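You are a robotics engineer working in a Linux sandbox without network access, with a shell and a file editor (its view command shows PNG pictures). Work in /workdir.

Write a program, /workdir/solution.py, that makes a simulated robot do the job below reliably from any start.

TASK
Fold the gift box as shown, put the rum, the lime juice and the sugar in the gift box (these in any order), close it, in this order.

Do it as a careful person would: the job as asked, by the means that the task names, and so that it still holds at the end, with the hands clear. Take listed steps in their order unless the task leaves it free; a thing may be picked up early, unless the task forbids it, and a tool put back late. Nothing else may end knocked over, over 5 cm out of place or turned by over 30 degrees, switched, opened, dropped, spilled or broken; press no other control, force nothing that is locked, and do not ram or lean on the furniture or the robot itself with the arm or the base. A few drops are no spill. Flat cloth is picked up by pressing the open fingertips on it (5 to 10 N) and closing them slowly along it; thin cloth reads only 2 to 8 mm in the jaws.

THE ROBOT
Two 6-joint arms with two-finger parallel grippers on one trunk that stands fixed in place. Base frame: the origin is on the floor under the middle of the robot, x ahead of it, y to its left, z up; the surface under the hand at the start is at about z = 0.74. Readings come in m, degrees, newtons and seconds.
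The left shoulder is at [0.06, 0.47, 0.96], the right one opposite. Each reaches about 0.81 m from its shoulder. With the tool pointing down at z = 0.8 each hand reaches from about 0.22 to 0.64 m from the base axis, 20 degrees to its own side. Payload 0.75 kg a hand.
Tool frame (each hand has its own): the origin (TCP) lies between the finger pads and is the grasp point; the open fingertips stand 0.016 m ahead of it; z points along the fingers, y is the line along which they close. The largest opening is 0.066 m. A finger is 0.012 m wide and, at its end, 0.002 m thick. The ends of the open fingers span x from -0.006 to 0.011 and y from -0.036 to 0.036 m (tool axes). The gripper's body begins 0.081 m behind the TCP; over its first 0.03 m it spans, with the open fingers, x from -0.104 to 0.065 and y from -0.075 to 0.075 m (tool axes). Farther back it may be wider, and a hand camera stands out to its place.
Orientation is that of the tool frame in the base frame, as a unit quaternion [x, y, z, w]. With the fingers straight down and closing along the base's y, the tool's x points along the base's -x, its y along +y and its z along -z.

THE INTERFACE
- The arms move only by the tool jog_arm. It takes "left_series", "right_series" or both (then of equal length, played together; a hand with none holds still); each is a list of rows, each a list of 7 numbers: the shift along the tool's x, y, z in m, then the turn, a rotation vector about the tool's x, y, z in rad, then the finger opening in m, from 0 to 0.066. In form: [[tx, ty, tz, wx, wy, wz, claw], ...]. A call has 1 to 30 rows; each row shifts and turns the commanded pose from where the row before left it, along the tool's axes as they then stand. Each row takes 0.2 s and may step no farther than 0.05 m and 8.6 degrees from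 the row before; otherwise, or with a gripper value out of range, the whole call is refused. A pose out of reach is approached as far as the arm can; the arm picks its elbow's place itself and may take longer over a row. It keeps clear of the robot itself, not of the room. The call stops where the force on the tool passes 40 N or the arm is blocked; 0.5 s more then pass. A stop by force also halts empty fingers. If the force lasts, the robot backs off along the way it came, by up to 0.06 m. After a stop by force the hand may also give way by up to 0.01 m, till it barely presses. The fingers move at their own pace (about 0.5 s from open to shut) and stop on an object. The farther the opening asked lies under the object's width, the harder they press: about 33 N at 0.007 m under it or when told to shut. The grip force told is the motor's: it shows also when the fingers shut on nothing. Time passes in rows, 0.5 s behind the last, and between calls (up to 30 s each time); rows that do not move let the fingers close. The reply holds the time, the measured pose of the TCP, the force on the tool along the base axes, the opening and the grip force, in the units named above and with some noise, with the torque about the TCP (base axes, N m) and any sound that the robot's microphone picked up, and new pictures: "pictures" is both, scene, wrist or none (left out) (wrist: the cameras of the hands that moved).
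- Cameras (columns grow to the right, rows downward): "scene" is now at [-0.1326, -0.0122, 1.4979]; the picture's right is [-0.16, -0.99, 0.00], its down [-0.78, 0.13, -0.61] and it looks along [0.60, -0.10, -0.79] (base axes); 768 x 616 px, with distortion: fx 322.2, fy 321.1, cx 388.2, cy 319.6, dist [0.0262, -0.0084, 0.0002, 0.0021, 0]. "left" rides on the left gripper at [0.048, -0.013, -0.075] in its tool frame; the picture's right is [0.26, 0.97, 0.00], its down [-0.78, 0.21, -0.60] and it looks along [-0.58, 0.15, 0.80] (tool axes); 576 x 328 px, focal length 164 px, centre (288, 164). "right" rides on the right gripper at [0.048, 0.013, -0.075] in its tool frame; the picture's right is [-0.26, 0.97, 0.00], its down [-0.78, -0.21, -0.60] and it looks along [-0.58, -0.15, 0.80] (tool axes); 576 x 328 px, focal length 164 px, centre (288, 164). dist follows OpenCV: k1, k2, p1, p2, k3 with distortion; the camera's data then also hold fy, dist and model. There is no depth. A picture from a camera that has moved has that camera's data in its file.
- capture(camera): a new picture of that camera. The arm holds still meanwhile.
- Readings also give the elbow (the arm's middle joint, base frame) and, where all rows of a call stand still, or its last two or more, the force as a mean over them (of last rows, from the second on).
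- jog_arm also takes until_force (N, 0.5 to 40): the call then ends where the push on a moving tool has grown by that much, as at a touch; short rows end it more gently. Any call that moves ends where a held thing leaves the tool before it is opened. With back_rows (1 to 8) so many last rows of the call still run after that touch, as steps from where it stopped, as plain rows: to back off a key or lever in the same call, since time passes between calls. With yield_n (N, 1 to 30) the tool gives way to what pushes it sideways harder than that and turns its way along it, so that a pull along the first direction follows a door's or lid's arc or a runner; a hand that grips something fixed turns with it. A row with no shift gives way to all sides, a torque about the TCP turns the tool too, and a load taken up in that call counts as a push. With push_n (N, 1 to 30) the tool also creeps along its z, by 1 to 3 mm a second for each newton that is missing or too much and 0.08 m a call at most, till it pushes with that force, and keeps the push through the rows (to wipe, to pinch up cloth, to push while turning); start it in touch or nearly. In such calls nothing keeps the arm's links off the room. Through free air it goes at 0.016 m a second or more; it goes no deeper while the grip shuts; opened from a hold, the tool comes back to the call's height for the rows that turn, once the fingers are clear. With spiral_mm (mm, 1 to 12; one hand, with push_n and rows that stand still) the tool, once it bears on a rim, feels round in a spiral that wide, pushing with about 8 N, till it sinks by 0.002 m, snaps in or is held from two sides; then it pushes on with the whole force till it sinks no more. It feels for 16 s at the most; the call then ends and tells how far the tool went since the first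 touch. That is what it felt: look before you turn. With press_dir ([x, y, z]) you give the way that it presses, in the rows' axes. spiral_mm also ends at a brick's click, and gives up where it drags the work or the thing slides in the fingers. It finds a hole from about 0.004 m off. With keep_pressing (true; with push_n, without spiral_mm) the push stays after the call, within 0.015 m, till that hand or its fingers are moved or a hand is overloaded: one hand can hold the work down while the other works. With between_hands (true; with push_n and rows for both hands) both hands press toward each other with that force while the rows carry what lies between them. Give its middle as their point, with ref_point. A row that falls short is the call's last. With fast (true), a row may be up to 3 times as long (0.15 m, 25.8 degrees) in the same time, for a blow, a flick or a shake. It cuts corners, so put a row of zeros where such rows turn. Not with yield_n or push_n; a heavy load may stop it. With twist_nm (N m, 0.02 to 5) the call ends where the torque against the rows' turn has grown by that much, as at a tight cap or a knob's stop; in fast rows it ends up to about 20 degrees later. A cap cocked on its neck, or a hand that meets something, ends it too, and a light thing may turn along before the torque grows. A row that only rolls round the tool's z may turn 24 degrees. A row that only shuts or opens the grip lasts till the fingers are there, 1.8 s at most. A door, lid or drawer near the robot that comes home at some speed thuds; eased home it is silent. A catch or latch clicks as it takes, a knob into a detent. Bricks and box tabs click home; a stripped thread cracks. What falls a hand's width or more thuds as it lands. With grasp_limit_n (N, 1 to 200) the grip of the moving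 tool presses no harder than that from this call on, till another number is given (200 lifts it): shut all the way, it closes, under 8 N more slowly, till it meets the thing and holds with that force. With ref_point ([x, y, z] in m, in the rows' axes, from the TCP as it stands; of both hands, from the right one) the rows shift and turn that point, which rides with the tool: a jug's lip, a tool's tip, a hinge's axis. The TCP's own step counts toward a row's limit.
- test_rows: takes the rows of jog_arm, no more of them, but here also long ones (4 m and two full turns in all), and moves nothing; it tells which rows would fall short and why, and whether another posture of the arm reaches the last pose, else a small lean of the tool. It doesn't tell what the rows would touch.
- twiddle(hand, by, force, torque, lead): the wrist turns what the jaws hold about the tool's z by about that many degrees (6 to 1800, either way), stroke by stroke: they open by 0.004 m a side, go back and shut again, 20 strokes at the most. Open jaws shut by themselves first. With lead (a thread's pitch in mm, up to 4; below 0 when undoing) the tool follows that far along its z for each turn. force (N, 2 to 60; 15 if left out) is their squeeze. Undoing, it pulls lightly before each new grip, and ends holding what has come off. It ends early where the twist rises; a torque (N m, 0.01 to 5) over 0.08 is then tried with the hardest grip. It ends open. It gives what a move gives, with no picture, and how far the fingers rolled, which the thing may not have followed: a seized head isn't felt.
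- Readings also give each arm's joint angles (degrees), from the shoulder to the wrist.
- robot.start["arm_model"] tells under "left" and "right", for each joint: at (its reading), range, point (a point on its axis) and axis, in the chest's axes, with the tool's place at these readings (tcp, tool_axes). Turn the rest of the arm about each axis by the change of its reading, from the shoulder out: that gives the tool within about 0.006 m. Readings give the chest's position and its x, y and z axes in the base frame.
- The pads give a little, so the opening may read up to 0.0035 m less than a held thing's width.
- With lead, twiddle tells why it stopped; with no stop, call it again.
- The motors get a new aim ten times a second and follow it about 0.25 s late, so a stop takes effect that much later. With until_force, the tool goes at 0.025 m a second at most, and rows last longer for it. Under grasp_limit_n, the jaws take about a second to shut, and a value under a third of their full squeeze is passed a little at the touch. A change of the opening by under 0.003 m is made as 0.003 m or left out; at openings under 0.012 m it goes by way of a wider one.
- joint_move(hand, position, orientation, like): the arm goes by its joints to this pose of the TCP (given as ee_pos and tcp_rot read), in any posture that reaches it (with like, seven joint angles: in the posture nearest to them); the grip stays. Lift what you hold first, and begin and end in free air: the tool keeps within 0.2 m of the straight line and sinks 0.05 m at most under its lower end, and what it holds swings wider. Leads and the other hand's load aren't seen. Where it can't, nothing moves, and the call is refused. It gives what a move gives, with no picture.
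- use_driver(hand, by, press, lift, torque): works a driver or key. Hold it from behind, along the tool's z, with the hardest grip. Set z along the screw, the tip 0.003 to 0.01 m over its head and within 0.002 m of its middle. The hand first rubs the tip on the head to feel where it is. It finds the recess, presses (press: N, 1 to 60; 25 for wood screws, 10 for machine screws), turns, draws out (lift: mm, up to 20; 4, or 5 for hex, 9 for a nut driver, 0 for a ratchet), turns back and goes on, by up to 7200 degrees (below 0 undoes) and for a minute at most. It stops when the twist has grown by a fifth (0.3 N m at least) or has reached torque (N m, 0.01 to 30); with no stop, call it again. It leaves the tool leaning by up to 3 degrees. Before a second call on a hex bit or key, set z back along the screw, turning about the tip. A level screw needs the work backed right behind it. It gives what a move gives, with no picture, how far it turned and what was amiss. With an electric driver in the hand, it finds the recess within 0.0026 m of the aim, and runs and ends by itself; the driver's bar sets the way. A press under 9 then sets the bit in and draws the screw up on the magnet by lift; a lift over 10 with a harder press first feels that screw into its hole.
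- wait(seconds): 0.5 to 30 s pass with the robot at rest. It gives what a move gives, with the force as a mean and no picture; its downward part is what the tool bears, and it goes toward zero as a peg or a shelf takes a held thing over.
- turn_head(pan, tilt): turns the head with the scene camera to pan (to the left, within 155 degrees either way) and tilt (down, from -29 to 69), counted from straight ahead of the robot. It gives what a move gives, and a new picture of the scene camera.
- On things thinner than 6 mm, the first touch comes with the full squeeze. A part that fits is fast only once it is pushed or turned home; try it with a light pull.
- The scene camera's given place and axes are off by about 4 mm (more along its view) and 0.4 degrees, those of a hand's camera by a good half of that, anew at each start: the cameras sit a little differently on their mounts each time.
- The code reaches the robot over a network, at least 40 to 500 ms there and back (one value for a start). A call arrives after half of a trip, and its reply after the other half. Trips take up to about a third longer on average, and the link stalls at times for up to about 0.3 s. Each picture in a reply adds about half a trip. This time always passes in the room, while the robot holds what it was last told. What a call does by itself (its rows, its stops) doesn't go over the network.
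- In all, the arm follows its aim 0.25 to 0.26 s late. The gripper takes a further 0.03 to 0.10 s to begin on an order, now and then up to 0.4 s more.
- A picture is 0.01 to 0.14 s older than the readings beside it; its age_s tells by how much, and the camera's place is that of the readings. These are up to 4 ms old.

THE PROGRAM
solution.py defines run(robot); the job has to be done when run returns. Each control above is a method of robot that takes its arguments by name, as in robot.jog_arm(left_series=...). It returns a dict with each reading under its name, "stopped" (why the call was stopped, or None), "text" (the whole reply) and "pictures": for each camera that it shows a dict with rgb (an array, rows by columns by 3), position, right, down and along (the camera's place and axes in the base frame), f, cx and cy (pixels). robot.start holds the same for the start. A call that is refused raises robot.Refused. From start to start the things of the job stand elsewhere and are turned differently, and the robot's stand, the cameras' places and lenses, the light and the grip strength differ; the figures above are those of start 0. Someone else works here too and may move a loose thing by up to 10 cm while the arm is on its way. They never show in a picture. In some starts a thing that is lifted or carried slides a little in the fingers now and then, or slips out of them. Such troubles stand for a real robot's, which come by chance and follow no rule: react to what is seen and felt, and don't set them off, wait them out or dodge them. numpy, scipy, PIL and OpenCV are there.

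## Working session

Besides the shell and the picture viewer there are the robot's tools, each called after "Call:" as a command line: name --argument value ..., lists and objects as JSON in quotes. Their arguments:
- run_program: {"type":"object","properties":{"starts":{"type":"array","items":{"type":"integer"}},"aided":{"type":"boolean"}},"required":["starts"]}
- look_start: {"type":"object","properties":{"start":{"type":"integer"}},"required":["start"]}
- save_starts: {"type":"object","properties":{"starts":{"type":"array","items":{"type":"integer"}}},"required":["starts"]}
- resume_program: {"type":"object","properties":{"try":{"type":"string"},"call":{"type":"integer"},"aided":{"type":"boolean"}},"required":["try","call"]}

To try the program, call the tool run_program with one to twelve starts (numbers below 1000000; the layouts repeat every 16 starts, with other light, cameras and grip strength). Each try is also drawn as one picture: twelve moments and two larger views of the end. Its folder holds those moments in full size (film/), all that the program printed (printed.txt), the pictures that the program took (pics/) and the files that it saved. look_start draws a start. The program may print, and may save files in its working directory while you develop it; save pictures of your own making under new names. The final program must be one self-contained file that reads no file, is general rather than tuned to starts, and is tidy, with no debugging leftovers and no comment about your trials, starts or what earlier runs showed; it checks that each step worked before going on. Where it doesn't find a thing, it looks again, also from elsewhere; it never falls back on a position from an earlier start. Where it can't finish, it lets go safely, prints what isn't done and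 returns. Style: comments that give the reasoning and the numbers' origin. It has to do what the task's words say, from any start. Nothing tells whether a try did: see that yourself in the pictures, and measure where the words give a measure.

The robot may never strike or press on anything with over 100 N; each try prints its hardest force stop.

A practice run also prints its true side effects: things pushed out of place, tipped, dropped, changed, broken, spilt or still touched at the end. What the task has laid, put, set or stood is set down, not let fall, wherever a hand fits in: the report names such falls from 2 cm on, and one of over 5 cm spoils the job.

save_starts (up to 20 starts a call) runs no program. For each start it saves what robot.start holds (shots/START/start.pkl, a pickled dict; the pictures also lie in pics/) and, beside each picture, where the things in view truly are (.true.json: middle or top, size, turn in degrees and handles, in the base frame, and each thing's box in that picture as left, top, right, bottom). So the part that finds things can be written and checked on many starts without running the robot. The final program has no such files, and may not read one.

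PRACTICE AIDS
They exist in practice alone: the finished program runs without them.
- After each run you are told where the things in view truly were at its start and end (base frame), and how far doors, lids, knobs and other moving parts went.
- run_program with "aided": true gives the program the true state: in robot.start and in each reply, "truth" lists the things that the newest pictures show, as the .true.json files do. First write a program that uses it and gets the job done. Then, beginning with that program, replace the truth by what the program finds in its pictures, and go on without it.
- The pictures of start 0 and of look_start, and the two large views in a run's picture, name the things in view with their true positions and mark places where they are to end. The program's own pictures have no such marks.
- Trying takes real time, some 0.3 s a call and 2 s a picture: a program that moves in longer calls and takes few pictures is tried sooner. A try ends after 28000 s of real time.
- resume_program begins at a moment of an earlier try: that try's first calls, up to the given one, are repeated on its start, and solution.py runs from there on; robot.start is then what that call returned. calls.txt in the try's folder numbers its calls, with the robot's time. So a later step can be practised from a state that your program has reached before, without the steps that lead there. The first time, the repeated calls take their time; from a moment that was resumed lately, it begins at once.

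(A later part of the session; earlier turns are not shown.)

```bash
cd /workdir; cat dev/job.py | head -520
```

```text
U, V, UP = np.eye(3)
OWN = {"left": 1, "right": -1}
SIDE = {1: "far", -1: "near"}


def spin(axis, degrees):
    return turn(np.asarray(axis, float) * np.radians(degrees))


def spot(x, y, yaw=0.0):
    return frame(spin(UP, yaw), [x, y, TABLE])


def lifted(pose, height):
    return frame(pos=height / 1000 * UP) @ pose


def tool(lean_u, lean_v, az):
    """Orientation with the wrist leaning by these degrees toward +u and +v; the fingers close toward azimuth az."""
    z = -unit([np.tan(np.radians(lean_u)), np.tan(np.radians(lean_v)), 1])
    y = np.array([np.cos(np.radians(az)), np.sin(np.radians(az)), 0])
    y = unit(y - z * (y @ z))
    return np.c_[np.cross(y, z), y, z]


def astride(out, side, roll, lean):
    """Orientation that closes across a crease: finger `side` is the outer one, the wrist is rolled outward by
    `roll` and leans along the crease (toward UP x out) by `lean` degrees."""
    y = side * out
    return spin(np.cross(UP, out), roll) @ spin(out, -lean) @ np.c_[np.cross(y, -UP), y, -UP]


def heel(rot):
    """From the middle of a fingertip to its lower corner (mm)."""
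    return rot[:, 0] * np.clip(2.5 - 100 * rot[2, 0], -6, 11)


def radial(out, degrees, r, off=0.0):
    """The point r along a panel that is folded up by this angle, and off its middle plane on the outer side."""
    c, s = np.cos(np.radians(degrees)), np.sin(np.radians(degrees))
    return out * (r * c + off * s) + UP * (r * s - off * c)


def need(condition, otherwise):
    if not condition:
        raise Stop(otherwise)


class Bench:
    """What all steps share: places in the box's axes, looking, parking, and moving the box."""

    def __init__(self, robot):
        self.robot, self.body = robot, Body(robot)
        self.arms, self.eye = self.body.arms, Tracker(self.body)
        self.edge = 0.25

    def at(self, place, rot):
        """Pose for a place (mm) and an orientation in the box's axes."""
        return self.eye.box @ frame(rot, np.array(place, float) / 1000)

    def on(self, panel, place, rot, angles):
        """Pose that rides on a panel, given in the flat blank's coordinates (mm), for these changed angles."""
        return folded(self.eye.box, self.eye.angles | angles)[panel] @ frame(rot, np.array(place, float) / 1000)

    def where(self, hand):
        return apply(inverse(self.eye.box), self.arms[hand].pose[:3, 3]) * 1000

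    def force(self, force):
        return self.eye.box[:3, :3] @ np.asarray(force, float)

    def holds(self, hand, least, most):
        return least < self.arms[hand].width * 1000 < most

    def rise(self, hand, height):
        pose = self.arms[hand].aim
        if pose[2, 3] < TABLE + height / 1000 - 0.002:
            self.body.move(hand, [frame(pose[:3, :3], [*pose[:2, 3], TABLE + height / 1000])], 0.015)

    def over(self, hand, pose, opening, height=85):
        """Brings the hand over a pose, above the walls."""
        self.rise(hand, height)
        self.body.swing(hand, frame(pose[:3, :3], [*pose[:2, 3], TABLE + height / 1000]), opening / 1000)

    def park(self, hand, x=0.33, y=0.42):
        pose = frame(tool(0, 0, 90), [x, OWN[hand] * y, TABLE + 0.22])
        if gap(self.arms[hand].aim, pose)[0] > 0.03:
            self.rise(hand, 110)
            self.body.swing(hand, pose)

    def release(self, hand, by=12):
        self.body.grip(hand, min(OPEN, self.arms[hand].width + by / 1000), grasp_limit_n=200)

    def withdraw(self):
        """Lets go and takes both hands away, each first backward along its fingers."""
        self.body.carrying = False
        for hand in ("right", "left"):
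            arm = self.arms[hand]
            for move in (lambda: self.release(hand) if arm.width > 0.001 else None,
                         lambda: self.body.move(hand, [arm.aim @ frame(pos=-0.04 * UP)], 0.01), lambda: self.park(hand)):
                try:
                    move()
                except Stop as stop:
                    print("on the way back:", stop)

    def settle(self, hand, pose, within=0.0012):
        """Corrects for where the joints' friction left the hand."""
        arm = self.arms[hand]
        self.body.move(hand, [pose], 0.008)
        for _ in range(2):
            miss = pose[:3, 3] - arm.pose[:3, 3]
            if np.linalg.norm(miss[:2]) < within:
                break
            self.body.move(hand, [frame(pos=miss * [0.8, 0.8, 0]) @ arm.aim] * 2)

    def look(self, camera, options=({},)):
        self.eye.loosen()
        seen = self.eye.look(camera, None, 3, options) or self.eye.look("scene", None, 3, options)
        need(seen, "the box isn't seen where it was")

    def gauge(self, camera, panel, angles):
        """Measures a crease that may stand near any of these angles."""
        self.look(camera, [{panel: angle} for angle in angles])
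        return self.eye.angles[panel]

    def locate(self):
        """Finds the box anew, from other places of the hands and the head if need be."""
        yaws = np.degrees(yaw_of(self.eye.box)) + np.arange(-48, 49, 4)
        for x, y, pan in ((0.33, 0.42, 0), (0.25, 0.6, 12), (0.45, 0.62, -12)):
            for hand in HANDS:
                self.park(hand, x, y)
            self.robot.turn_head(pan=pan, tilt=55)
            if self.eye.search(yaws):
                return
        raise Stop("the box isn't found")

    def calibrate(self):
        """Shows the blank to each hand's camera in six postures, which tells the joints' zero errors."""
        for hand, s in OWN.items():
            seen = 0
            for x, y, z, lean_u, lean_v, az in ((300, 130, 150, 15, 0, 50), (340, 220, 120, 0, 0, 0), (350, 100, 110, 0, 30, 0),
                                                (400, 130, 110, -25, 10, 80), (430, 180, 100, 0, 10, 20), (330, 40, 100, -10, 35, -20)):
                self.body.swing(hand, frame(tool(lean_u, s * lean_v, 90 + s * (az - 90)), [x / 1000, s * y / 1000, TABLE + z / 1000]), OPEN)
                seen += self.eye.look(hand, tries=6)
            self.park(hand)
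            need(seen >= 3, f"the {hand} camera doesn't show the blank")
        view = self.eye.capture("scene")
        self.edge = table_edge(view, self.eye.camera("scene", view, self.eye.state))

    def hold(self, hand, u, v, lean_u=-10, lean_v=30, force=10):
        """Pins the board down with the shut fingers."""
        rot = tool(lean_u, OWN[hand] * lean_v, 90)
        pose = self.at(np.array([u, v, 3.0]) - heel(rot), rot)
        self.over(hand, pose, 0)
        self.body.move(hand, [lifted(pose, 10)], 0.012)
        self.body.move(hand, [pose], 0.003, push=-3 * UP)
        self.body.press(hand, -force * UP)

    def slide(self, goal, force=6):
        """Drags the blank to the goal pose with a fingertip of each hand."""
        for _ in range(4):
            shift, angle = gap(self.eye.box, goal)
            if shift < 0.012 and angle < 5:
                return
            for hand, v in (("left", 130), ("right", -200)):
                x = apply(self.eye.box, v / 1000 * V)[0]
                self.hold(hand, np.clip((0.38 - x) * 1000, -60, 60), v, lean_u=0, lean_v=15, force=force)
            start, tips = self.eye.box, {hand: arm.aim for hand, arm in self.arms.items()}
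            n = int(np.clip(max(shift / 0.006, angle / 1.5), 4, 30))
            shifts = [blend(start, goal, s) @ inverse(start) for s in np.linspace(0, 1, n + 1)[1:]]
            self.body.together({hand: [m @ tip for m in shifts] for hand, tip in tips.items()}, -force * UP)
            self.eye.place(goal)
            self.eye.loosen(0.01, 0.04)
            for hand in HANDS:
                self.park(hand)
            self.look("scene")
        raise Stop("the blank doesn't slide to its place")

    def take_front(self):
        """The left hand grips the double front wall."""
        pose = lambda: self.at([0, 93.3, 14], astride(V, 1, 0, 0))
        if not (self.holds("left", 6, 11) and gap(self.arms["left"].pose, pose())[0] < 0.015):
            self.over("left", pose(), 40)
            self.look("left")
            self.body.move("left", [pose()], 0.01)
            self.body.grip("left", 0, 5, grasp_limit_n=200)
            need(self.holds("left", 6, 11), "the fingers missed the front wall")

    def carry(self, goal):
        """Drags the box by its front wall, and keeps hold of it."""
        self.take_front()
        grip = inverse(self.eye.box) @ self.arms["left"].aim
        goal = frame(goal[:3, :3], [*goal[:2, 3], self.eye.box[2, 3]])
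        self.body.move("left", [blend(self.eye.box, goal, s) @ grip for s in np.linspace(0, 1, 4 + int(gap(self.eye.box, goal)[1] / 3))[1:]], 0.01)
        self.eye.place(self.arms["left"].pose @ inverse(grip))

    def work_place(self, x=0.362, inside=0.09, y=0.07):
        """Where the box lies for the work: at x, but with its middle this far inside the table's edge."""
        return spot(max(x, self.edge + inside), y)

    def first_place(self):
        """The near side is folded farther out, where its ear lies on the table and the hand clears the robot's plate."""
        return self.work_place(0.398, 0.135, 0.075)


class Tray(Bench):
    """Folds the sides, the ears and the front wall."""

    def pinch(self, su, hover, squeeze, down, upto=42):
        """Lifts a flat side: one finger presses the floor by the crease, the other takes the side's edge and rolls up."""
        hand, arm, body = "left", self.arms["left"], self.body
        out, side, edge, opening = su * U, 1, np.array([su * 144.7, 74, 0]), 61
        rot = lambda tilt: spin(np.cross(UP, out), tilt) @ astride(out, side, 0, 0)
        # Places are those of the outer fingertip.
        pose = lambda place, tilt: self.at(place - side * opening / 2 * rot(tilt)[:, 1], rot(tilt))
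        tip = lambda finger: apply(inverse(self.eye.box) @ arm.pose, finger * side * arm.width / 2 * V) * 1000
        self.over(hand, pose(edge, 0), opening, 75)
        body.move(hand, [pose(edge + 12 * out + 35 * UP, 0)], 0.012, grasp_limit_n=200)
        self.look(hand)
        opening = arm.width * 1000

        def touch(place, tilt, force):
            body.move(hand, [pose(place, tilt)], 0.003, push=-3 * UP)
            body.press(hand, -force * UP, 3)

        self.settle(hand, pose(edge + 1 * out + 10 * UP, 0))
        touch(edge + 1 * out + 2 * UP, 0, 6)
        board = tip(-1)[2]
        log('      inner', tip(-1), tip(1))
        body.move(hand, [pose(edge + 7 * out + 8 * UP, 6)], 0.004)
        touch(edge + 7 * out - UP, 6, 6)
        table = tip(1)[2]
        log('      outer', tip(-1), tip(1))
        body.move(hand, [pose(edge - 2 * out + table * UP, 6)], 0.002, push=self.force(-2 * UP - 4 * out))
        log('      slid', tip(-1), tip(1))
        level, trim = np.degrees(np.arcsin((board - table - hover) / opening)), 0.0
        for _ in range(4):
            body.move(hand, [pose(tip(1) * [1, 1, 0] + (table + hover) * UP, level + trim)] * 2, push=self.force(-down * UP - 2 * out))
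            miss = level - np.degrees(np.arcsin((tip(-1) - tip(1))[2] / opening))
            log('      set', tip(-1), tip(1), level, '%.2f' % miss, arm.force)
            if abs(miss) < 0.25:
                break
            trim += miss
        body.press(hand, -down * UP, 1)
        body.grip(hand, 0, 6, grasp_limit_n=squeeze)
        log('      shut', tip(-1), tip(1), arm.width * 1000)
        need(self.holds(hand, 54, 65), "the finger slid over the side's edge")
        pivot, opening, angles = tip(-1), arm.width * 1000, np.linspace(0, upto, 15)[1:]
        body.trace(hand, [pose(pivot + 2 * np.sin(np.radians(t)) * UP + radial(out, t - level, opening), level + trim - t) for t in angles],
                   [-UP * down * (1 - t / 150) for t in angles])
        log('      rolled', tip(-1), tip(1), arm.force); snap('      roll')
        raised = np.hypot(su * tip(1)[0] - 91.5, tip(1)[2] - board) > 47
        body.move(hand, [lifted(arm.aim, 5 if raised else 35)] * 2, opening=min(OPEN, arm.width + 0.006), grasp_limit_n=200)
        body.grip(hand, OPEN, 1)
        body.move(hand, [frame(self.at(pivot, rot(-0.6 * upto))[:3, :3], [*arm.aim[:2, 3], TABLE + 0.07])], 0.012)
        need(raised, "the side's edge slipped from the finger")

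    def sweep(self, hand, crease, width, measure, upto, roll, lean, dwell=1.0):
        """Folds a panel along the box's side, whose edge stands off the table, with the inner face of the outer finger.

        measure looks and gives the angle at which that edge stands."""
        body, su = self.body, int(np.sign(crease[0]))
        out, side, crease = su * U, -su * OWN[hand], np.array([*crease, 1.5])

        def pose(angle, start, shift=np.zeros(3)):
            rho = np.interp(angle, [50, 130], [roll, 0])
            rot = astride(out, side, rho, lean)
            depth = np.clip((radial(out, start, width, 1.5)[2] - 2) / np.cos(np.radians(roll)), 6, 15)
            tip = radial(out, angle, width, 1.5) - np.interp(angle, [min(start, 65), 70], [depth, 11]) * radial(out, max(angle, 90 - rho), 1)
            return self.at(crease + tip + shift - heel(rot) - 33 * side * rot[:, 1], rot)

        def push(angle):
            return self.force(radial(out, angle + 90, 1.2 + angle / 40) - out * np.interp(angle, [35, 70], [3, 0]))

        self.over(hand, pose(25, 25, 10 * out), 66, 90)
        body.move(hand, [pose(25, 25, 10 * out + 60 * UP)], 0.012, grasp_limit_n=200)
        start = min(measure(), 65)
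        body.move(hand, [pose(start, start, 10 * out + 25 * UP), pose(start, start, 10 * out), pose(start, start, 2 * out)], 0.006)
        body.move(hand, [pose(start, start)] * 3, push=push(start))
        angles = np.arange(start, upto + 1, 3)[1:]
        body.trace(hand, [pose(a, start) for a in angles], [push(a) for a in angles])
        self.robot.wait(seconds=dwell)
        body.move(hand, [pose(a, start) for a in np.arange(upto, min(70, upto - 30), -9)])
        self.rise(hand, 90)

    def fold_side(self, su):
        wall = SIDE[su] + " side"
        roll, lean = (10, 20) if su > 0 else (8, 0)
        self.slide(self.first_place() if su < 0 else self.work_place(inside=0.055, y=0.085))
        self.hold("right", -su * 10, -85, -su * 8, force=15)
        if wall not in self.done:
            self.pinch(su, *((0.4, 12, 14), (0.1, 14, 15), (0.7, 12, 14), (0.3, 10, 12), (0.0, 15, 15))[self.attempt % 5])
            self.done.add(wall)
            self.eye.expect(3, {wall: 21})
        self.sweep("left", (su * 91.5, 50), 53.2, lambda: self.look("left") or 19, 168, roll, lean)
        self.eye.expect(15, {SIDE[su] + " front ear": -25, SIDE[su] + " back ear": -25})
        self.body.move("left", [self.at([su * 50, 90, 95], self.eye.box[:3, :3].T @ self.arms["left"].aim[:3, :3])])
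        need(self.gauge("left", wall, (20, 55, 85)) > 70, "the side doesn't stand")

    def tuck_ear(self, su, sv):
        """Takes an ear of a standing side by its faces and swings it inward."""
        body, wall = self.body, SIDE[su] + " side"
        ear, hand = SIDE[su] + (" front ear" if sv > 0 else " back ear"), "left" if sv > 0 else "right"
        lean = (-5, -6) if su > 0 > sv else (0, 0)

        def pose(stand, angle):
            panel = folded(np.eye(4), {wall: stand, ear: angle})[ear]
            place = apply(panel, np.array([su * 131.5, sv * 129.1, 1.5]) / 1000) * 1000
            return self.at(place, tool(*lean, np.degrees(np.arctan2(*(-su * sv * panel[1::-1, 2])))))

        self.over(hand, pose(self.eye.angles[wall], self.eye.angles[ear]), 55)
        self.look(hand, [{ear: a} for a in (-30, 0, 30, 75)] if self.attempt else [{}])
        stand, start = self.eye.angles[wall], self.eye.angles[ear]
        body.move(hand, [lifted(pose(stand, start), 25), pose(stand, start)], 0.01, opening=0.045)
        body.grip(hand, 0, 6, grasp_limit_n=6)
        need(self.holds(hand, 1, 8), "the fingers missed the ear")
        self.eye.expect(4, {ear: 75})
        lean_out = lambda a: np.interp(a, [50, 110], [min(stand, 80), min(stand, 86)])
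        body.move(hand, [pose(lean_out(a), a) for a in np.arange(start, 148, 5)])
        need(self.holds(hand, 1, 8), "the ear slipped from the fingers")
        body.move(hand, [pose(min(stand, 88), a) for a in np.arange(145, 79, -5)])
        self.release(hand, 22)
        self.rise(hand, 85)

    def tuck_ears(self, sv):
        """One hand pins the far end of the blank while the other tucks both ears of its own end."""
        self.slide(self.work_place(inside=0.055, y=0.08))
        pinning = "right" if sv > 0 else "left"
        self.park("left" if sv > 0 else "right")
        self.hold(pinning, 0, -sv * 125)
        for su in (1, -1):
            if (su, sv) not in self.done:
                self.tuck_ear(su, sv)
                self.done.add((su, sv))

    def front_pose(self, v, z, roll, opening=0.0):
        """The inner fingertip of the left hand is at (v, z)."""
        rot = astride(V, 1, roll, 0)
        return self.at(np.array([18, v, z]) + rot[:, 1] * opening / 2, rot)

    def take_near_side(self):
        rot = astride(-U, -1, 0, 22)
        pose = lambda stand, back=0: self.at(np.array([-91.5, -15, 1.5]) + radial(-U, stand, 37.2) - back * rot[:, 2], rot)
        self.over("right", pose(self.eye.angles["near side"], 45), 50)
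        self.look("right")
        stand = self.eye.angles["near side"]
        self.body.move("right", [pose(stand, 30), pose(stand)], 0.01, opening=0.035)
        self.body.grip("right", 0, 6, grasp_limit_n=200)
        need(self.holds("right", 1, 6), "the fingers missed the near side")
        self.body.move("right", [pose(90)] * 2)
        return pose(90)

    def fold_front(self):
        body, hand, pose = self.body, "left", self.front_pose
        self.slide(self.work_place())
        self.park("right")
        self.over(hand, pose(228, 35, 35), 0)
        body.move(hand, [pose(228, 35, 35)], 0.012)
        self.look(hand)
        body.move(hand, [pose(222, 4, 35)], 0.008)
        held = self.take_near_side()
        body.move("right", [lifted(held, 30)], 0.006)
        body.move(hand, [pose(212, 3, 35), pose(203, 6, 35)], 0.003)
        body.move("right", [held], 0.005)
        body.press("right", -8 * UP)
        tip = lambda a: np.array([0, 96.7, 1.5]) + radial(V, a, 111, 4) - np.interp(a, [10, 60, 90], [8, 13, 20]) * radial(V, max(a, 72), 1)
        body.move(hand, [pose(*tip(a)[1:], np.interp(a, [50, 90], [35, 22])) for a in np.arange(10, 91, 2.5)], push=self.force(-2 * V)); snap('      up', hand)
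        for v, z, roll, opening in ((84, 92, 22, 0), (70, 86, 22, 20), (60, 74, 22, 48), (56, 60, 22, 48), (58, 47, 18, 44),
                                    (64, 35, 10, 36), (73, 24, 4, 27), (80, 18, 0, 20)):
            body.move(hand, [pose(v, z, roll, opening)], 0.004, opening=opening / 1000); snap('      way %s %s' % (v, z), hand); log('        ', self.where(hand), self.arms[hand].force)
        clicks = body.clicks
        body.move(hand, [pose(81, 9, 0, 22)], 0.004, opening=0.022)
        body.grip(hand, 0, 5, grasp_limit_n=200)
        need(self.holds(hand, 6, 14), "the inner wall isn't between the fingers"); snap('      low', hand)
        self.release("right", 25)
        rot = tool(-18, -28, 0)
        rot = rot if rot[1, 0] > 0 else rot @ spin(UP, 180)
        ridge = lambda: self.at(np.array([-66, 90.5, 58]) - 2.5 * rot[:, 0], rot)
        self.over("right", ridge(), 0, 95)
        self.eye.expect(0, {"front wall": 90, "wall top": 70, "inner wall": 110} | {f"{s} {p}": 90 for s in SIDE.values() for p in ("side", "front ear")})
        self.look("right")
        self.settle("right", lifted(ridge(), 8))
        body.grip(hand, 0, 2, grasp_limit_n=10); snap('      light', hand)
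        body.move("right", [ridge()], 0.003, push=-4 * UP)
        for force in (12, 18, 24):
            body.press("right", -force * UP); snap('      press %d' % force, hand); log('        ', self.where("right"), self.arms["right"].force, self.arms[hand].width * 1000)
            if body.clicks >= clicks + 2:
                break
        body.move("right", [lifted(ridge(), 15)], 0.005)
        for each in HANDS:
            self.release(each, 25)
            self.rise(each, 85)
        self.park("right")
        locked = {"front wall": 90, "wall top": 82, "inner wall": 99}
        self.eye.expect(0, locked | {f"{s} {p}": 90 for s in SIDE.values() for p in ("side", "front ear")})
        need(body.clicks >= clicks + 2, "the tabs didn't click home")

    def flatten_ear(self, su):
        """Pushes a back ear on till it lies against its side."""
        body, hand, rot = self.body, "right", astride(-V, -1, 30, 0)

        def pose(angle):
            along = np.array([-su * np.sin(np.radians(angle)), -np.cos(np.radians(angle)), 0])
            centre = np.array([su * 91.5, -93.1, 53]) + 42 * along - 10 * su * np.cross(along, UP)
            return self.at(centre + 15 * rot[:, 2] - 2.5 * rot[:, 0], rot)

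        self.carry(self.work_place())
        self.over(hand, pose(50), 0)
        self.look(hand)
        body.move(hand, [pose(50)], 0.01)
        angles = np.arange(55, 176, 5)
        body.trace(hand, [pose(a) for a in angles], [self.force(su * np.clip((a - 150) / 10, 0, 1) * U) for a in angles])
        self.robot.wait(seconds=3)
        body.move(hand, [pose(a) for a in np.arange(175, 69, -10)] + [lifted(pose(70), 45)])
        self.eye.expect(0, {SIDE[su] + " back ear": 100})


class Lid(Tray):
    """Folds the wings, the flap and the back wall, and closes the box."""

    def tipped(self, degrees):
        """Change of the box's pose when it is tipped forward about its front edge."""
        edge = self.at([0, 98.2, 0], np.eye(3))
        return edge @ frame(spin(U, -degrees)) @ inverse(edge)

    def behind(self, tip, roll=45):
        """The shut right fingertips are at this place, with the wrist leaning back."""
        rot = astride(-V, -1, roll, 0)
        return self.at(np.array(tip) - 2.5 * rot[:, 0], rot)

    def under_lid(self, length, angle):
        return self.behind(np.array([0, -149.6, 1.5]) + radial(-V, angle, length, 3) - 25 * radial(-V, max(angle, 65), 1), 42)

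    def lift_lid(self, length, upto):
        """Tips the box and lifts the lid's end with the right fingers; gives the tipping and the left hand's level pose."""
        body, hand = self.body, "right"
        self.carry(self.work_place())
        held, start = self.arms["left"].aim, self.eye.angles["lid"] - 3
        first = lambda: frame(pos=self.force(-0.03 * V)) @ self.tipped(8) @ self.under_lid(length, start)
        self.rise(hand, 110)
        body.swing(hand, lifted(first(), 70), 0)
        self.look(hand)
        tipped = self.tipped(8)
        body.move("left", [tipped @ held], 0.02)
        body.move(hand, [first(), tipped @ self.under_lid(length, start)], 0.01)
        body.move(hand, [tipped @ self.under_lid(length, a) for a in np.arange(start, upto + 1, 2.5)])
        return tipped, held

    def raise_lid(self):
        body = self.body
        tipped, held = self.lift_lid(227, 120)
        self.robot.wait(seconds=10)
        body.move("right", [tipped @ self.under_lid(227, a) for a in np.arange(120, 35, -5)])
        body.move("right", [frame(pos=self.force([0, -0.05, 0.02])) @ self.arms["right"].aim])
        body.move("left", [held] * 3)
        self.eye.expect(3, {"back wall": 0, "flap": 0})
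        need(self.gauge("scene", "lid", (5, 30, 54)) > 35, "the lid doesn't stay up")

    def fold_wing(self, su):
        body, hand, wing = self.body, "right", SIDE[su] + " wing"
        rot = spin(UP, su * (15 + 5 * su)) @ np.c_[-U, UP, V]
        pose = lambda a, back=0: self.on(wing, [su * 121, -304 - back, 1.5], rot, {wing: a})
        self.take_front()
        body.swing(hand, pose(self.eye.angles[wing], 90), 0.05)
        self.eye.expect(4, {"lid": self.eye.angles["lid"]})
        self.look(hand, [{wing: a} for a in (0, 35, 74)] if self.attempt else [{}])
        start = self.eye.angles[wing]
        body.move(hand, [pose(start)], 0.012)
        body.grip(hand, 0, 4, grasp_limit_n=200)
        need(self.holds(hand, 0.8, 6), "the fingers missed the wing")
        self.eye.expect(6, {wing: 74})
        body.move(hand, [pose(a) for a in np.arange(start, 141, 5)])
        self.robot.wait(seconds=2)
        need(self.holds(hand, 0.8, 6), "the wing slipped from the fingers")
        body.move(hand, [pose(a) for a in np.arange(140, 70, -6)])
        body.grip(hand, 0.03, 2)
        body.move(hand, [pose(70, 90)], 0.015)

    def fold_flap(self):
        body, hand = self.body, "right"
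        pose = lambda lid, flap, back=0: self.on("flap", [0, -358 - back, 1.5], np.c_[-U, UP, V], {"lid": lid, "flap": flap})
        now = lambda: np.array([self.eye.angles["lid"], self.eye.angles["flap"]])
        self.take_front()
        body.swing(hand, pose(*now(), 55), 0.05)
        self.eye.expect(4, {"lid": self.eye.angles["lid"]})
        self.look(hand)
        body.move(hand, [pose(*now())], 0.012)
        body.grip(hand, 0, 4, grasp_limit_n=200)
        need(self.holds(hand, 0.8, 6), "the fingers missed the flap")
        stations = [now(), (30, 50), (2, 110), (2, 85)]
        for a, b in zip(stations, stations[1:]):
            body.move(hand, [pose(*step) for step in np.linspace(a, b, int(np.abs(np.subtract(a, b)).max() / 3) + 2)[1:]])
        need(self.holds(hand, 0.8, 6), "the flap slipped from the fingers")
        # The outer finger stays on the flap while the inner one lifts away.
        rot = astride(-V, -1, 3, 0)
        swept = lambda angle, opening: self.at(np.array([0, -332.6, 1.5]) + radial(-V, angle, 33, 1.5) + opening / 2 * rot[:, 1], rot)
        body.move(hand, [swept(88, 3)], 0.004)
        body.move(hand, [swept(92, 66)], 0.011, opening=OPEN)
        angles = np.arange(92, 143, 3)
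        body.trace(hand, [swept(a, 66) for a in angles], [self.force(radial(-V, a + 90, 1.2 + a / 40)) for a in angles])
        self.robot.wait(seconds=1)
        body.move(hand, [swept(a, 66) for a in np.arange(140, 79, -8)])
        self.rise(hand, 120)
        self.eye.expect(4, {"lid": 7, "back wall": -1, "flap": 82})

    def crease_wing(self, su):
        """Folds a standing wing nearly flat on the lid, while the left hand pins the lid."""
        wing = SIDE[su] + " wing"
        if not (self.holds("left", -1, 1) and self.where("left")[2] < 15):
            self.park("right")
            self.release("left", 25)
            self.hold("left", 0, -162, 0, 35)
        self.eye.expect(2, {"lid": 1, "back wall": -1})

        def edge():
            self.look("right")
            return self.eye.angles[wing]

        self.sweep("right", (su * 87.2, -270), 45.2, edge, 160, 10, -su * 12, 3)
```

```bash
cd /workdir; sed -n 520,800p dev/job.py; cat dev/run.py dev/dbg.py dev/mk.sh dev/dry.py dev/pick.py
```

```text
        self.sweep("right", (su * 87.2, -270), 45.2, edge, 160, 10, -su * 12, 3)
        need(self.gauge("right", wing, (74, 94)) > 85, "the wing doesn't stay upright")

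    def at_back_wall(self, angle, shift=np.zeros(3)):
        tip = np.array([0, -96.7, 1.5]) + radial(-V, angle, 52.9, 3) - np.interp(angle, [45, 90], [24, 14]) * radial(-V, max(angle, 62), 1)
        return self.behind(tip + shift)

    def raise_back_wall(self):
        body, hand = self.body, "right"
        self.park(hand)
        self.eye.expect(4, {"lid": 5})
        tipped, held = self.lift_lid(183, 92)
        body.move(hand, [tipped @ self.behind([0, v, z], 50) for v, z in ((-148, 140), (-152, 40))], 0.012)
        body.move(hand, [tipped @ self.at_back_wall(0, s * V) for s in (-22, 2)], 0.006)
        angles = np.arange(0, 93, 2.5)
        body.trace(hand, [tipped @ self.at_back_wall(a) for a in angles],
                   [self.force(radial(-V, a + 90, 1 + a / 30) + np.interp(a, [30, 70], [3, 0]) * V) for a in angles])
        self.robot.wait(seconds=20)
        body.move(hand, [tipped @ self.at_back_wall(a) for a in np.arange(90, 19, -6)] + [tipped @ self.behind([0, -260, 40])])
        body.move("left", [held] * 3)
        self.park(hand)
        self.look("scene", [{"back wall": wall, "lid": lid} for wall, lid in ((48, 36), (5, 40), (25, 36), (0, 5))])
        need(self.eye.angles["back wall"] + self.eye.angles["lid"] > 65, "the back wall doesn't stay up")

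    def in_front(self, v, z):
        """The leading corners of the open left fingertips are at (v, z)."""
        rot = tool(0, 50, 0)
        rot = rot if rot[2, 0] < 0 else rot @ spin(UP, 180)
        return self.at(np.array([0, v, z]) + 6 * rot[:, 0], rot)

    def on_lid(self, wall, lid, reach=14, off=0.0):
        """The shut right fingertips stand on the lid's outer face, this far from its crease."""
        tip = apply(folded(np.eye(4), {"back wall": wall, "lid": lid})["lid"], np.array([0, -149.6 - reach, -2 - off]) / 1000)
        return self.behind(tip * 1000, np.interp(wall + lid, [90, 180], [55, 30]))

    def press_lid(self, *stations):
        """Stations are the angles of back wall and lid, and the push forward and down (N)."""
        steps = np.vstack([np.linspace(a, b, 13)[1:] for a, b in zip(stations, stations[1:])])
        self.body.trace("right", [self.on_lid(wall, lid) for wall, lid, _, _ in steps],
                        [self.force(forward * V - down * UP) for _, _, forward, down in steps])

    def close(self):
        body = self.body
        self.carry(self.work_place())
        self.release("left", 30)
        self.rise("left", 90)
        body.swing("left", self.in_front(125, 90), OPEN)
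        self.eye.loosen(0.005, 0.05)
        self.look("left")
        body.move("left", [self.in_front(108, 42), self.in_front(98.2, 42)], 0.008)
        now = lambda: (self.eye.angles["back wall"], self.eye.angles["lid"])
        body.swing("right", lifted(self.on_lid(*now(), off=60), 30), 0)
        self.look("right")
        wall, lid = now()
        body.move("right", [self.on_lid(wall, lid, off=10)], 0.01)
        self.press_lid((wall, lid, 0, 0), (84, lid, 2, 0), (84, 65, 2, 3), (84, 85, 2, 6))
        body.move("left", [self.in_front(*place) for place in ((112, 45), (112, 80), (98, 80), (83, 78), (83, 70))], 0.004)
        body.move("left", [self.in_front(112, 72), self.in_front(112, 45), self.in_front(98.2, 42)], 0.006)
        self.press_lid((84, 85, 2, 6), (84, 95, 2, 10), (90, 90, 5, 14), (90, 90, 12, 20))
        body.move("right", [self.on_lid(90, 90)] * 3, push=-3 * UP)
        body.move("right", [self.on_lid(90, 90, off=10)], 0.002)
        body.move("right", [self.on_lid(90, 90, -30, 60)], 0.01)
        body.move("left", [self.in_front(130, 70)], 0.01)
        for hand in HANDS:
            self.park(hand)
        self.robot.wait(seconds=10)
        self.look("scene", [{"back wall": wall, "lid": lid} for wall, lid in ((89, 91), (86, 75), (55, 42))])
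        need(self.eye.angles["back wall"] + self.eye.angles["lid"] > 175, "the lid doesn't stay shut")


class Job(Lid):
    """Handles the things, and runs the steps."""

    def __init__(self, robot):
        super().__init__(robot)
        self.attempt, self.done, self.things = 0, set(), {}

    def survey(self, item):
        """Finds a thing with the scene camera, with the hands moved out of the way if need be."""
        for x, y in ((0.33, 0.42), (0.25, 0.25), (0.27, 0.62), (0.5, 0.6)):
            for hand in HANDS:
                self.park(hand, x, y)
            view = self.eye.capture("scene")
            camera = self.eye.camera("scene", view, self.eye.state)
            score, pose = max((item.find(view, camera, (0.49, s * 0.33), (0.28, 0.33)) for s in (1, -1)), key=lambda found: found[0])
            if score > item.least:
                self.things[item] = pose
                return
        raise Stop(f"the {item.name} isn't found")

    def in_reach(self, hand, *poses):
        postures = (self.arms[hand].posture(pose) for pose in poses)
        return all(q is not None and q[2] > np.radians(22) and q[4] > np.radians(15) and abs(q[5]) < np.radians(160) for q in postures)

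    @staticmethod
    def grip_on(item, roll, lean, az):
        """The fingers' pose in the thing's axes: by its heavy part, 12 mm down its sides."""
        return frame(tool(roll, lean, az), np.array([0, -10 * bool(item.marks), item.height - 12]) / 1000)

    def pick(self, hand, item, grip):
        body, pose = self.body, self.things[item]
        self.over(hand, pose @ grip, 66, 110)
        for height in (95, 45):
            for _ in range(3):
                body.move(hand, [lifted(pose @ grip, height)], 0.015, grasp_limit_n=200)
                view = self.eye.capture(hand)
                camera = self.eye.camera(hand, view, self.eye.state)
                score, seen = item.refine(view, camera, pose)
                if score < item.least:
                    score, seen = item.find(view, camera, pose[:2, 3], (0.12, 0.12))
                need(score > item.least - 0.05, f"the {item.name} isn't under the hand")
                if not item.marks and gap(seen, pose)[1] > 90:
                    seen = seen @ frame(spin(UP, 180))
                (shift, angle), pose = gap(seen, pose), seen
                self.things[item] = pose
                need(angle < 60, f"the {item.name} lies another way round")
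                if shift < 0.02 and angle < 10:
                    break
        self.settle(hand, lifted(pose @ grip, 22), 0.002)
        body.move(hand, [pose @ grip], 0.005)
        body.grip(hand, 0, 6, grasp_limit_n=22)
        need(self.holds(hand, item.width - 6, item.width + 4), f"the fingers missed the {item.name}")
        body.carrying = True

    def convey(self, hand, goal):
        """Along a straight line, turning about the upright the way round that the wrist allows."""
        arm = self.arms[hand]
        start, q = arm.aim, arm.goal + arm.error
        angle, end = yaw_of(goal @ inverse(start)), arm.posture(goal)
        need(end is not None, f"the {hand} hand can't reach {goal[:3, 3].round(3)}")
        wrist = (end - q)[[0, 5]] @ arm.axes[[0, 5], 2]
        angle += 2 * np.pi * round((wrist - angle) / (2 * np.pi))
        turned = lambda s: frame(turn([0, 0, s * angle]) @ start[:3, :3], blend(start, goal, s)[:3, 3])
        self.body.move(hand, [turned(s) for s in np.linspace(0, 1, int(abs(angle) / 0.1) + 2)[1:-1]] + [goal], 0.015)

    def set_down(self, hand, item, pose):
        self.settle(hand, lifted(pose, 25), 0.002)
        self.body.move(hand, [lifted(pose, -1.5)] * 3, 0.004)
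        self.body.carrying = False
        self.body.grip(hand, item.width / 1000 + 0.007, 4, grasp_limit_n=200)
        self.body.move(hand, [lifted(pose, 25), lifted(pose, 75)], 0.008)

    def in_the_way(self, item, pose):
        """Whether the blank or the hands would meet a thing that lies here while the box is folded."""
        corners = apply(pose, item.corners)
        if ((corners[:, 0] < 0.575) & (corners[:, 1] > -0.41) & (corners[:, 1] < 0.385)).any():
            return True
        for s in np.linspace(0, 1, 6):
            u, v, _ = apply(inverse(blend(self.eye.box, self.first_place(), s)), corners).T * 1000
            if ((np.abs(u) < 160) & (v > -395) & (v < 225)).any() and s > 0:
                return True
        return False

    def shift(self, item):
        """Lays a thing on a free spot at the side, well in reach."""
        pose = self.things[item]
        hand = "left" if pose[1, 3] > 0 else "right"
        others = [other[:2, 3] for thing, other in self.things.items() if thing is not item]
        goals = [spot(x, OWN[hand] * y, yaw) for x in np.arange(max(0.32, self.edge + 0.07), 0.54, 0.03)
                 for y in np.arange(0.44, 0.57, 0.02) for yaw in np.degrees(yaw_of(pose)) + np.arange(-90, 91, 30)]
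        goals = [g for g in goals if all(np.linalg.norm(g[:2, 3] - other) > 0.135 for other in others) and not self.in_the_way(item, g)]
        goals.sort(key=lambda g: gap(g, pose) @ np.array([1, 0.001]))
        grips = (self.grip_on(item, roll, lean, az) for roll in (0, 8, -8) for lean in (0, 12, -12, 24, -24, 36, -36, 45, -45) for az in (0, 180))
        for grip in grips:
            if self.in_reach(hand, pose @ grip, lifted(pose @ grip, 100)):
                goal = next((g for g in goals[:40] if self.in_reach(hand, g @ grip, lifted(g @ grip, 75))), None)
                if goal is not None:
                    break
        else:
            raise Stop(f"the {item.name} is out of reach")
        self.pick(hand, item, grip)
        self.rise(hand, 45)
        self.convey(hand, lifted(goal @ grip, 35))
        self.set_down(hand, item, goal @ grip)
        self.things[item] = goal

    def clear_table(self):
        for item in ITEMS:
            self.survey(item)
        for _ in range(2 * len(ITEMS)):
            blocking = [item for item in ITEMS if self.in_the_way(item, self.things[item])]
            if not blocking:
                return
            self.shift(blocking[0])
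            self.survey(blocking[0])
        raise Stop("a thing stays in the way")

    def turn_box(self):
        """Turns the open box to face the robot, so that both hands can come in low over its sides."""
        self.park("right")
        goal = spot(self.work_place()[0, 3], -0.02, 90)
        for _ in range(3):
            self.carry(goal)
            self.release("left", 25)
            self.park("left")
            self.eye.loosen(0.008, 0.08)
            self.look("scene")
            if gap(self.eye.box, goal)[0] < 0.02 and gap(self.eye.box, goal)[1] < 8:
                return
        raise Stop("the box doesn't turn")

    def load(self, item):
        self.survey(item)
        for _ in range(2):
            pose = self.things[item]
            hand = "left" if pose[1, 3] > self.eye.box[1, 3] else "right"
            goal = lambda: self.eye.box @ item.place
            ways = [(self.grip_on(item, 0, -8, az), flip) for az in ((0, 180) if item.marks else (0,)) for flip in ((0,) if item.marks else (0, 180))]
            ways = [(grip, flip) for grip, flip in ways if self.in_reach(
                hand, goal() @ grip, *(lifted(pose @ frame(spin(UP, flip)) @ grip, z) for z in (0, 100)))]
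            if ways:
                break
            self.shift(item)
        need(ways, f"the {item.name} is out of reach")
        grip, flip = ways[0]
        self.things[item] = pose @ frame(spin(UP, flip))
        self.pick(hand, item, grip)
        held = lambda: inverse(self.eye.box) @ goal() @ grip
        beside = lambda u, z: self.at([u, 25, held()[2, 3] * 1000 + z], held()[:3, :3])
        self.rise(hand, 45)
        self.convey(hand, beside(OWN[hand] * 185, 32))
        self.body.move(hand, [beside(OWN[hand] * 170, 64), beside(held()[0, 3] * 1000, 64), lifted(goal() @ grip, 64)], 0.012)
        self.look(hand)
        self.set_down(hand, item, goal() @ grip)
        self.body.move(hand, [beside(held()[0, 3] * 1000, 100)], 0.012)
        view = self.eye.capture(hand)
        score, pose = item.refine(view, self.eye.camera(hand, view, self.eye.state), goal(), TABLE + BOARD)
        self.body.move(hand, [beside(OWN[hand] * 185, 100)])
        need(score > item.least - 0.1, f"the {item.name} isn't seen in the box")
        self.things[item] = pose

    def steps(self):
        return [("find the blank", self.locate), ("calibrate the hands", self.calibrate), ("clear the table", self.clear_table),
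                *((f"fold the {SIDE[su]} side", partial(self.fold_side, su)) for su in (-1, 1)),
                ("tuck the front ears", partial(self.tuck_ears, 1)), ("tuck the back ears", partial(self.tuck_ears, -1)),
                ("fold the front wall", self.fold_front),
                *((f"crease the {SIDE[su]} back ear", partial(self.flatten_ear, su)) for su in SIDE),
                ("raise the lid", self.raise_lid),
                *((f"fold the {SIDE[su]} wing", partial(self.fold_wing, su)) for su in SIDE),
                ("fold the flap", self.fold_flap),
                *((f"crease the {SIDE[su]} wing", partial(self.crease_wing, su)) for su in SIDE),
                ("raise the back wall", self.raise_back_wall), ("turn the box", self.turn_box),
                *((f"put in the {item.name}", partial(self.load, item)) for item in ITEMS),
                ("close the box", self.close)]

    def do(self, name, action, tries=5):
        """Tries a step till its checks pass; between tries the hands go away and the box is found anew."""
        for self.attempt in range(tries):
            try:
                if self.attempt:
                    self.locate()
                action()
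                return True
            except (Stop, self.robot.Refused) as stop:
                print(f"{name}: {stop}")
                self.withdraw()
        return False
for n in ('pinch','sweep','tuck_ear','pick','set_down','slide','press_lid','lift_lid'): watch(Job,n)
def run(robot):
    drive(robot,UNTIL,BLOB)

import pickle,sys,traceback
np.set_printoptions(precision=1,suppress=True,linewidth=200)
SHORT={'front wall':'FW','wall top':'WT','inner wall':'IW','left front ear':'fFE','right front ear':'nFE','left back ear':'fBE','right back ear':'nBE','lid flap':'FL','left side':'fS','right side':'nS','left lid wing':'fW','right lid wing':'nW','lid':'LID','back wall':'BW'}
MINE={'FW':'front wall','WT':'wall top','IW':'inner wall','fFE':'far front ear','nFE':'near front ear','fBE':'far back ear','nBE':'near back ear','FL':'flap','fS':'far side','nS':'near side','fW':'far wing','nW':'near wing','LID':'lid','BW':'back wall'}
SAID={}; _print=print; LOG=[]; JOB=[]
def log(*a):
    with open('log.txt','a') as f: _print(*[round(float(x),1) if isinstance(x,(float,np.floating)) else x for x in a],file=f)
def print(*a): _print(*[str(x)[:110] for x in a]); log('!!',*a)
class Spy:
    """counts calls, keeps the newest truth"""
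    def __init__(s,robot,n=0): s._r=robot; s.start=robot.start; s.Refused=robot.Refused; s.n=n; s.T={}; s.fresh={}; s.time=0; s.note(robot.start)
    def note(s,reply):
        t=reply.get('truth') or []; s.time=reply.get('time',s.time)
        if isinstance(t,dict): t=t['things']
        if reply.get('pictures'):
            s.fresh={x['name']:x for x in t}
            if 'gift box back wall' not in s.fresh and 'gift box lid' in s.fresh and 'gift box' in s.fresh:
                p=apply(inverse(true_box(s.fresh)),s.fresh['gift box lid']['pivot'])*1000
                s.fresh['gift box back wall']={'now':float(np.degrees(np.arctan2(p[2]-1.5,-96.7-p[1])))}
            s.T.update(s.fresh)
    def __getattr__(s,k):
        f=getattr(s._r,k)
        def call(**kw):
            s.n+=1; r=f(**kw); s.note(r)
            if r.get('heard'): log('      SOUND',s.n,r['heard'])
            if r.get('stopped'): log('      STOP',s.n,r['stopped'][:90])
            for key in r:
                if 'out of reach' in key or 'short' in key: log('      REACH',s.n,key[:80],str(r[key])[:150])
            return r
        return call
def true_box(T):
    b=T['gift box']; a=np.radians((b['yaw']+360)%360-180)
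    return frame(turn([0,0,a]),[b['centre'][0],b['centre'][1],TABLE])
def state(T):
    now={s:round(T['gift box '+n]['now']) for n,s in SHORT.items() if 'gift box '+n in T}
    for n in ('gift box','rum','lime juice','sugar'):
        if n in T: b=T[n]; now[n.split()[-1] if n=='gift box' else n.split()[0]]='(%d %d %d y%d t%d)'%(*[round(1000*c) for c in b['centre']],(b['yaw']+(360 if n=='gift box' else 180))%360-180,b['tilt'])
    new={k:v for k,v in now.items() if (SAID.get(k)!=v if isinstance(v,str) else abs(SAID.get(k,0)-v)>1)}; SAID.update(new); return ' '.join('%s%s'%kv for kv in new.items())
def truth_angles(T): return {MINE[s]:T['gift box '+n]['now'] for n,s in SHORT.items() if 'gift box '+n in T}
def wrong(eye,T):
    t=truth_angles(T); return ' '.join('%s %.0f/%.0f'%(s,eye.angles[n],t[n]) for s,n in MINE.items() if n in t and abs(eye.angles[n]-t[n])>5)
def snap(tag='',cam='scene'):
    r=JOB[0].robot
    if not r.T: log(tag,'#%d t%d'%(r.n,r.time)); return
    r.capture(camera=cam); log(tag,'#%d t%d'%(r.n,r.time),state(r.fresh))
def overlay(view,poses):
    im=view.rgb.clip(0,255).astype(np.uint8).copy()
    n,pl,px,nr=silhouette(view,poses); o=find_edges(view,px,nr,3) if len(px) else []
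    for p,k in zip(px,o): cv2.circle(im,tuple((p+.5).astype(int)),1,(0,0,255) if abs(k)<1.2 else (255,0,0),-1)
    return im
def checkpoint(i,job):
    def dump(o): return {k:v for k,v in o.__dict__.items() if k not in ('body','eye','arms','robot','shown','things')}
    pickle.dump(dict(i=i,n=job.robot.n,T=job.robot.T,things={k.name:v for k,v in job.things.items()},job=dump(job),eye=dump(job.eye),body=dump(job.body),arms={h:dump(a) for h,a in job.arms.items()}),open('ck_%s.pkl'%i,'wb'))
def restore(robot,blob):
    import base64,zlib
    d=pickle.loads(zlib.decompress(base64.b64decode(blob))); r=Spy(robot,d['n']); r.T={**d['T'],**r.T}
    def make(c,v): o=c.__new__(c); o.__dict__.update(v); return o
    body=make(Body,d['body']); body.arms={h:make(Arm,v) for h,v in d['arms'].items()}; body.robot=r
    eye=make(Tracker,d['eye']); eye.body=body; job=make(Job,d['job']); job.body=body; job.eye=eye; job.arms=body.arms; job.robot=r
    job.things={it:d['things'][it.name] for it in ITEMS if it.name in d['things']}
    for k,v in FRESH.items(): job.__dict__.setdefault(k,v)
    return job,d['i']
FRESH={}
TRIES=5
_look=Tracker.look
LOOKS=[]
def spy_look(self,name,view=None,tries=1,options=({},)):
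    view=view or self.capture(name); r=self.body.robot
    rec=dict(pos=view.pose[:3,3],mean=view.rgb.mean(),n=r.n,name=name,state=self.state.copy(),cov=self.cov.copy(),angles=dict(self.angles),unsure=dict(self.unsure),options=options,tries=tries,T=dict(r.fresh),arms={h:(a.q.copy(),a.reading.copy(),a.width) for h,a in self.body.arms.items()})
    ok=_look(self,name,view,tries,options); LOOKS.append(rec)
    e=''
    if 'gift box' in r.fresh: d=inverse(true_box(r.fresh))@self.box; e='err %s %.1f'%(d[:2,3]*1000,np.degrees(yaw_of(d)))
    log('      look #%d'%r.n,*self.last,e,'|',state(r.fresh),'| est/true',wrong(self,r.fresh))
    return ok
Tracker.look=spy_look
def watch(cls,name,cam='scene'):
    f=getattr(cls,name)
    def g(self,*a,**k):
        out=f(self,*a,**k); snap('   after %s %s'%(name,' '.join(getattr(x,'name',str(x)) for x in a if isinstance(x,(int,str,Item)))),cam); return out
    setattr(cls,name,g)
_refine=Item.refine
def spy_refine(self,view,camera,pose,floor=TABLE):
    s,p=_refine(self,view,camera,pose,floor)
    if s>0.4: log('      item',self.name,'%.2f'%s,p[:2,3]*1000,np.degrees(yaw_of(p)))
    return s,p
Item.refine=spy_refine
_holds=Bench.holds
def spy_holds(self,hand,a,b):
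    log('      width',hand,self.arms[hand].width*1000); return _holds(self,hand,a,b)
Bench.holds=spy_holds
_withdraw=Bench.withdraw
def spy_withdraw(self):
    snap('   FAILED')
    for h in HANDS:
        if self.arms[h].pose[2,3]<TABLE+0.2: snap('   FAILED '+h,h)
    _withdraw(self)
Bench.withdraw=spy_withdraw
def drive(robot,until=99,blob=None,skip=()):
    job,i0=restore(robot,blob) if blob else (Job(Spy(robot)),0); JOB.append(job)
    try:
        for i,(name,action) in enumerate(job.steps()):
            if i<i0 or i>until or i in skip: continue
            log('==',i,name); ok=job.do(name,action,TRIES); snap('   end'); checkpoint(i+1,job)
            if not ok: print('GAVE UP',i,name); break
    finally:
        pickle.dump(LOOKS,open('looks.pkl','wb'))
    return job
# usage: mk.sh until [rundir-prefix checkpoint]
cd /workdir; cat dev/motion.py dev/vision.py dev/items.py dev/job.py dev/dbg.py dev/run.py > solution.py
python3 - "$@" <<'PY'
import sys,glob,base64,zlib,pickle,ast
blob=None
if len(sys.argv)>3:
    f=glob.glob('/workdir/runs/%s*/ck_%s.pkl'%(sys.argv[2],sys.argv[3]))[0]; raw=open(f,'rb').read(); blob=base64.b64encode(zlib.compress(raw)).decode(); print(f,'call',pickle.loads(raw)['n'])
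open('/workdir/solution.py','a').write('\nUNTIL=%s\nBLOB=%r\n'%(sys.argv[1],blob)); ast.parse(open('/workdir/solution.py').read())
PY
python3 -c "import runpy; runpy.run_path(\"/workdir/solution.py\")" && python3 -m pyflakes solution.py 2>/dev/null | grep -i undefined
"""kinematic dry run: prints reach margins and clearances of each step"""
import sys,pickle,json,glob,numpy as np
exec(''.join(open('/workdir/dev/%s.py'%n).read() for n in ('motion','vision','items','job')))
from scipy.spatial import cKDTree
log=snap=lambda *a:None
np.set_printoptions(precision=1,suppress=True,linewidth=200)
def boxpts(x,y,z,n=4): return np.array(np.meshgrid(np.linspace(*x,n),np.linspace(*y,n),np.linspace(*z,n))).reshape(3,-1).T
HANDPTS=np.vstack([boxpts((-22,22),(-75,75),(-120,-81),6),boxpts((35,60),(-25,25),(-100,-72)),boxpts((-108,-50),(-30,30),(-135,-81)),boxpts((-28,28),(-28,28),(-230,-120),5)])/1000-[0,0,TIP]
class Dry:
    class Refused(Exception): pass
    def __init__(s,i): s.start=pickle.load(open('/workdir/shots/%d/start.pkl'%i,'rb')); s.stat={}
    def wait(s,**k): pass
    def turn_head(s,**k): pass
def truth(i):
    T={}
    for f in glob.glob('/workdir/shots/%d/pics/*.true.json'%i):
        t=json.load(open(f)); T.update({x['name']:x for x in (t['things'] if isinstance(t,dict) else t)})
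    return T
def dry(i=9,edge=None):
    j=Job(Dry(i)); T=truth(i); t=T['gift box']; j.eye.place(spot(*t['centre'][:2],t['yaw']-180)); b=j.body; st=j.robot.stat
    j.edge=edge or (0.296 if i==2 else 0.23); j.things={it:spot(*T[it.name]['centre'][:2],T[it.name]['yaw']) for it in ITEMS}; j.shifts=[]
    def low(k,v): st[k]=min(st.get(k,9e9),v)
    def visit(hand,q):
        arm=b.arms[hand]; arm.q=q; pose=arm.forward(q)[0]; P=apply(pose,HANDPTS)
        o=b.arms['right' if hand=='left' else 'left']; O=apply(o.pose,HANDPTS)
        low('hands',1000*cKDTree(O).query(P)[0].min()); low('table',1000*(P[:,2].min()-TABLE))
        low('plate',1000*np.maximum(P[:,0]-.175,P[:,2]-.838).min()); low('-card',-1000*(P[:,0]-.58*(P[:,2]-TABLE)).max())
        low('straight',np.degrees(q[2])); low('J5',abs(np.degrees(q[4]))); low('limit',np.degrees(np.minimum(q-arm.limits[:,0],arm.limits[:,1]-q).min()))
        if j.eye.angles['back wall']>20 and j.check_lid:
            F=folded(j.eye.box,j.eye.angles); L=np.vstack([apply(F[n],PANELS[n].rim[::2,0]) for n in ('lid','flap','far wing','near wing')]+[apply(F['lid'],boxpts((-.087,.087),(-.33,-.15),(0,0),10))])
            pts=arm.forward(q)[2]; fore=pts[2]+np.linspace(0,1,20)[:,None]*(pts[4]-pts[2])
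            low('lid',1000*min(cKDTree(L).query(P)[0].min(),cKDTree(L).query(fore)[0].min()-0.04))
    j.check_lid=True
    for h,arm in b.arms.items():
        def lead(path,forces,arm=arm,h=h):
            for q in path: visit(h,q)
            arm.goal=path[-1]; return [arm.forward(q)[0] for q in path]
        arm.lead=lead; arm.learn=lambda m:None
    def play(hand,commands,**k): b.arms[hand].command=commands[-1]; b.arms[hand].width=0.059 if k.get('grasp_limit_n')==12 else b.arms[hand].opening; b.clicks+=1
    b.play=play
    def look(name,view=None,tries=1,options=({},)):
        if len(options)>1:
            k=list(options[0]); j.eye.angles.update(options[0] if len(k)>1 else options[1] if k[0].endswith('ear') else options[-1])
        return True
    j.eye.look=look; j.eye.capture=lambda n:None; j.eye.camera=lambda *a:None; j.survey=lambda it:[j.park(h) for h in HANDS]
    j.holds=lambda hand,a,c:(a,c) not in ((-1,1),) or b.arms[hand].opening==0
    Item.refine=lambda self,v,c,pose,floor=0:(0.9,pose)
    b.together=lambda paths,f:[b.trace(h,p,[f]*len(p)) for h,p in paths.items()]
    sh=j.shift
    def shift(it): sh(it); j.shifts.append(it.name[0])
    j.shift=shift
    for h in HANDS: j.park(h)
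    def do(name,f,quiet=False):
        st.clear()
        try: f(); r=''
        except Stop as e: r=str(e)
        if not quiet or r: print('%-26s'%name,' '.join('%s %.0f'%kv for kv in st.items()),r)
        return dict(st)
    j.dry=do
    return j
if __name__=='__main__':
    for i in map(int,sys.argv[1:]):
        j=dry(i); print('start',i)
        for name,f in j.steps()[2:]: j.dry(name,f)
        print(j.shifts)
import sys,glob,re
from PIL import Image,ImageDraw
# usage: pick.py cols run:call run:call ...   (call numbers as in calls.txt; run:all for every picture)
cols=int(sys.argv[1]); ims=[]
def table(r):
    d=glob.glob('/workdir/runs/%s*'%r.split('/')[0])[int(r.split('/')[1]) if '/' in r else 0]; pics=sorted(glob.glob(d+'/pics/*.png'),key=lambda f:int(f.split('/')[-1].split('_')[0]))
    calls=[int(re.match(r'\s*(\d+)',l).group(1)) for l in open(d+'/calls.txt') if re.match(r'\s*\d+',l) and ('capture' in l or 'turn_head' in l)]
    n=min(len(pics),len(calls)); return dict(zip(calls[-n:],pics[-n:]))
for a in sys.argv[2:]:
    r,i=a.split(':'); t=table(r)
    for c in (t if i=='all' else map(int,i.split(','))):
        f=t[c]; im=Image.open(f).convert('RGB')
        im=im.crop((150,170,620,438)).resize((576,328),Image.LANCZOS) if 'scene' in f else im.rotate(180)
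        ImageDraw.Draw(im).text((3,3),'%s:%d'%(r,c),fill=(255,0,0),font_size=16); ims.append(im)
W=Image.new('RGB',(576*cols,328*((len(ims)+cols-1)//cols)))
for k,im in enumerate(ims): W.paste(im,(576*(k%cols),328*(k//cols)))
W.save('/tmp/a.png')
```

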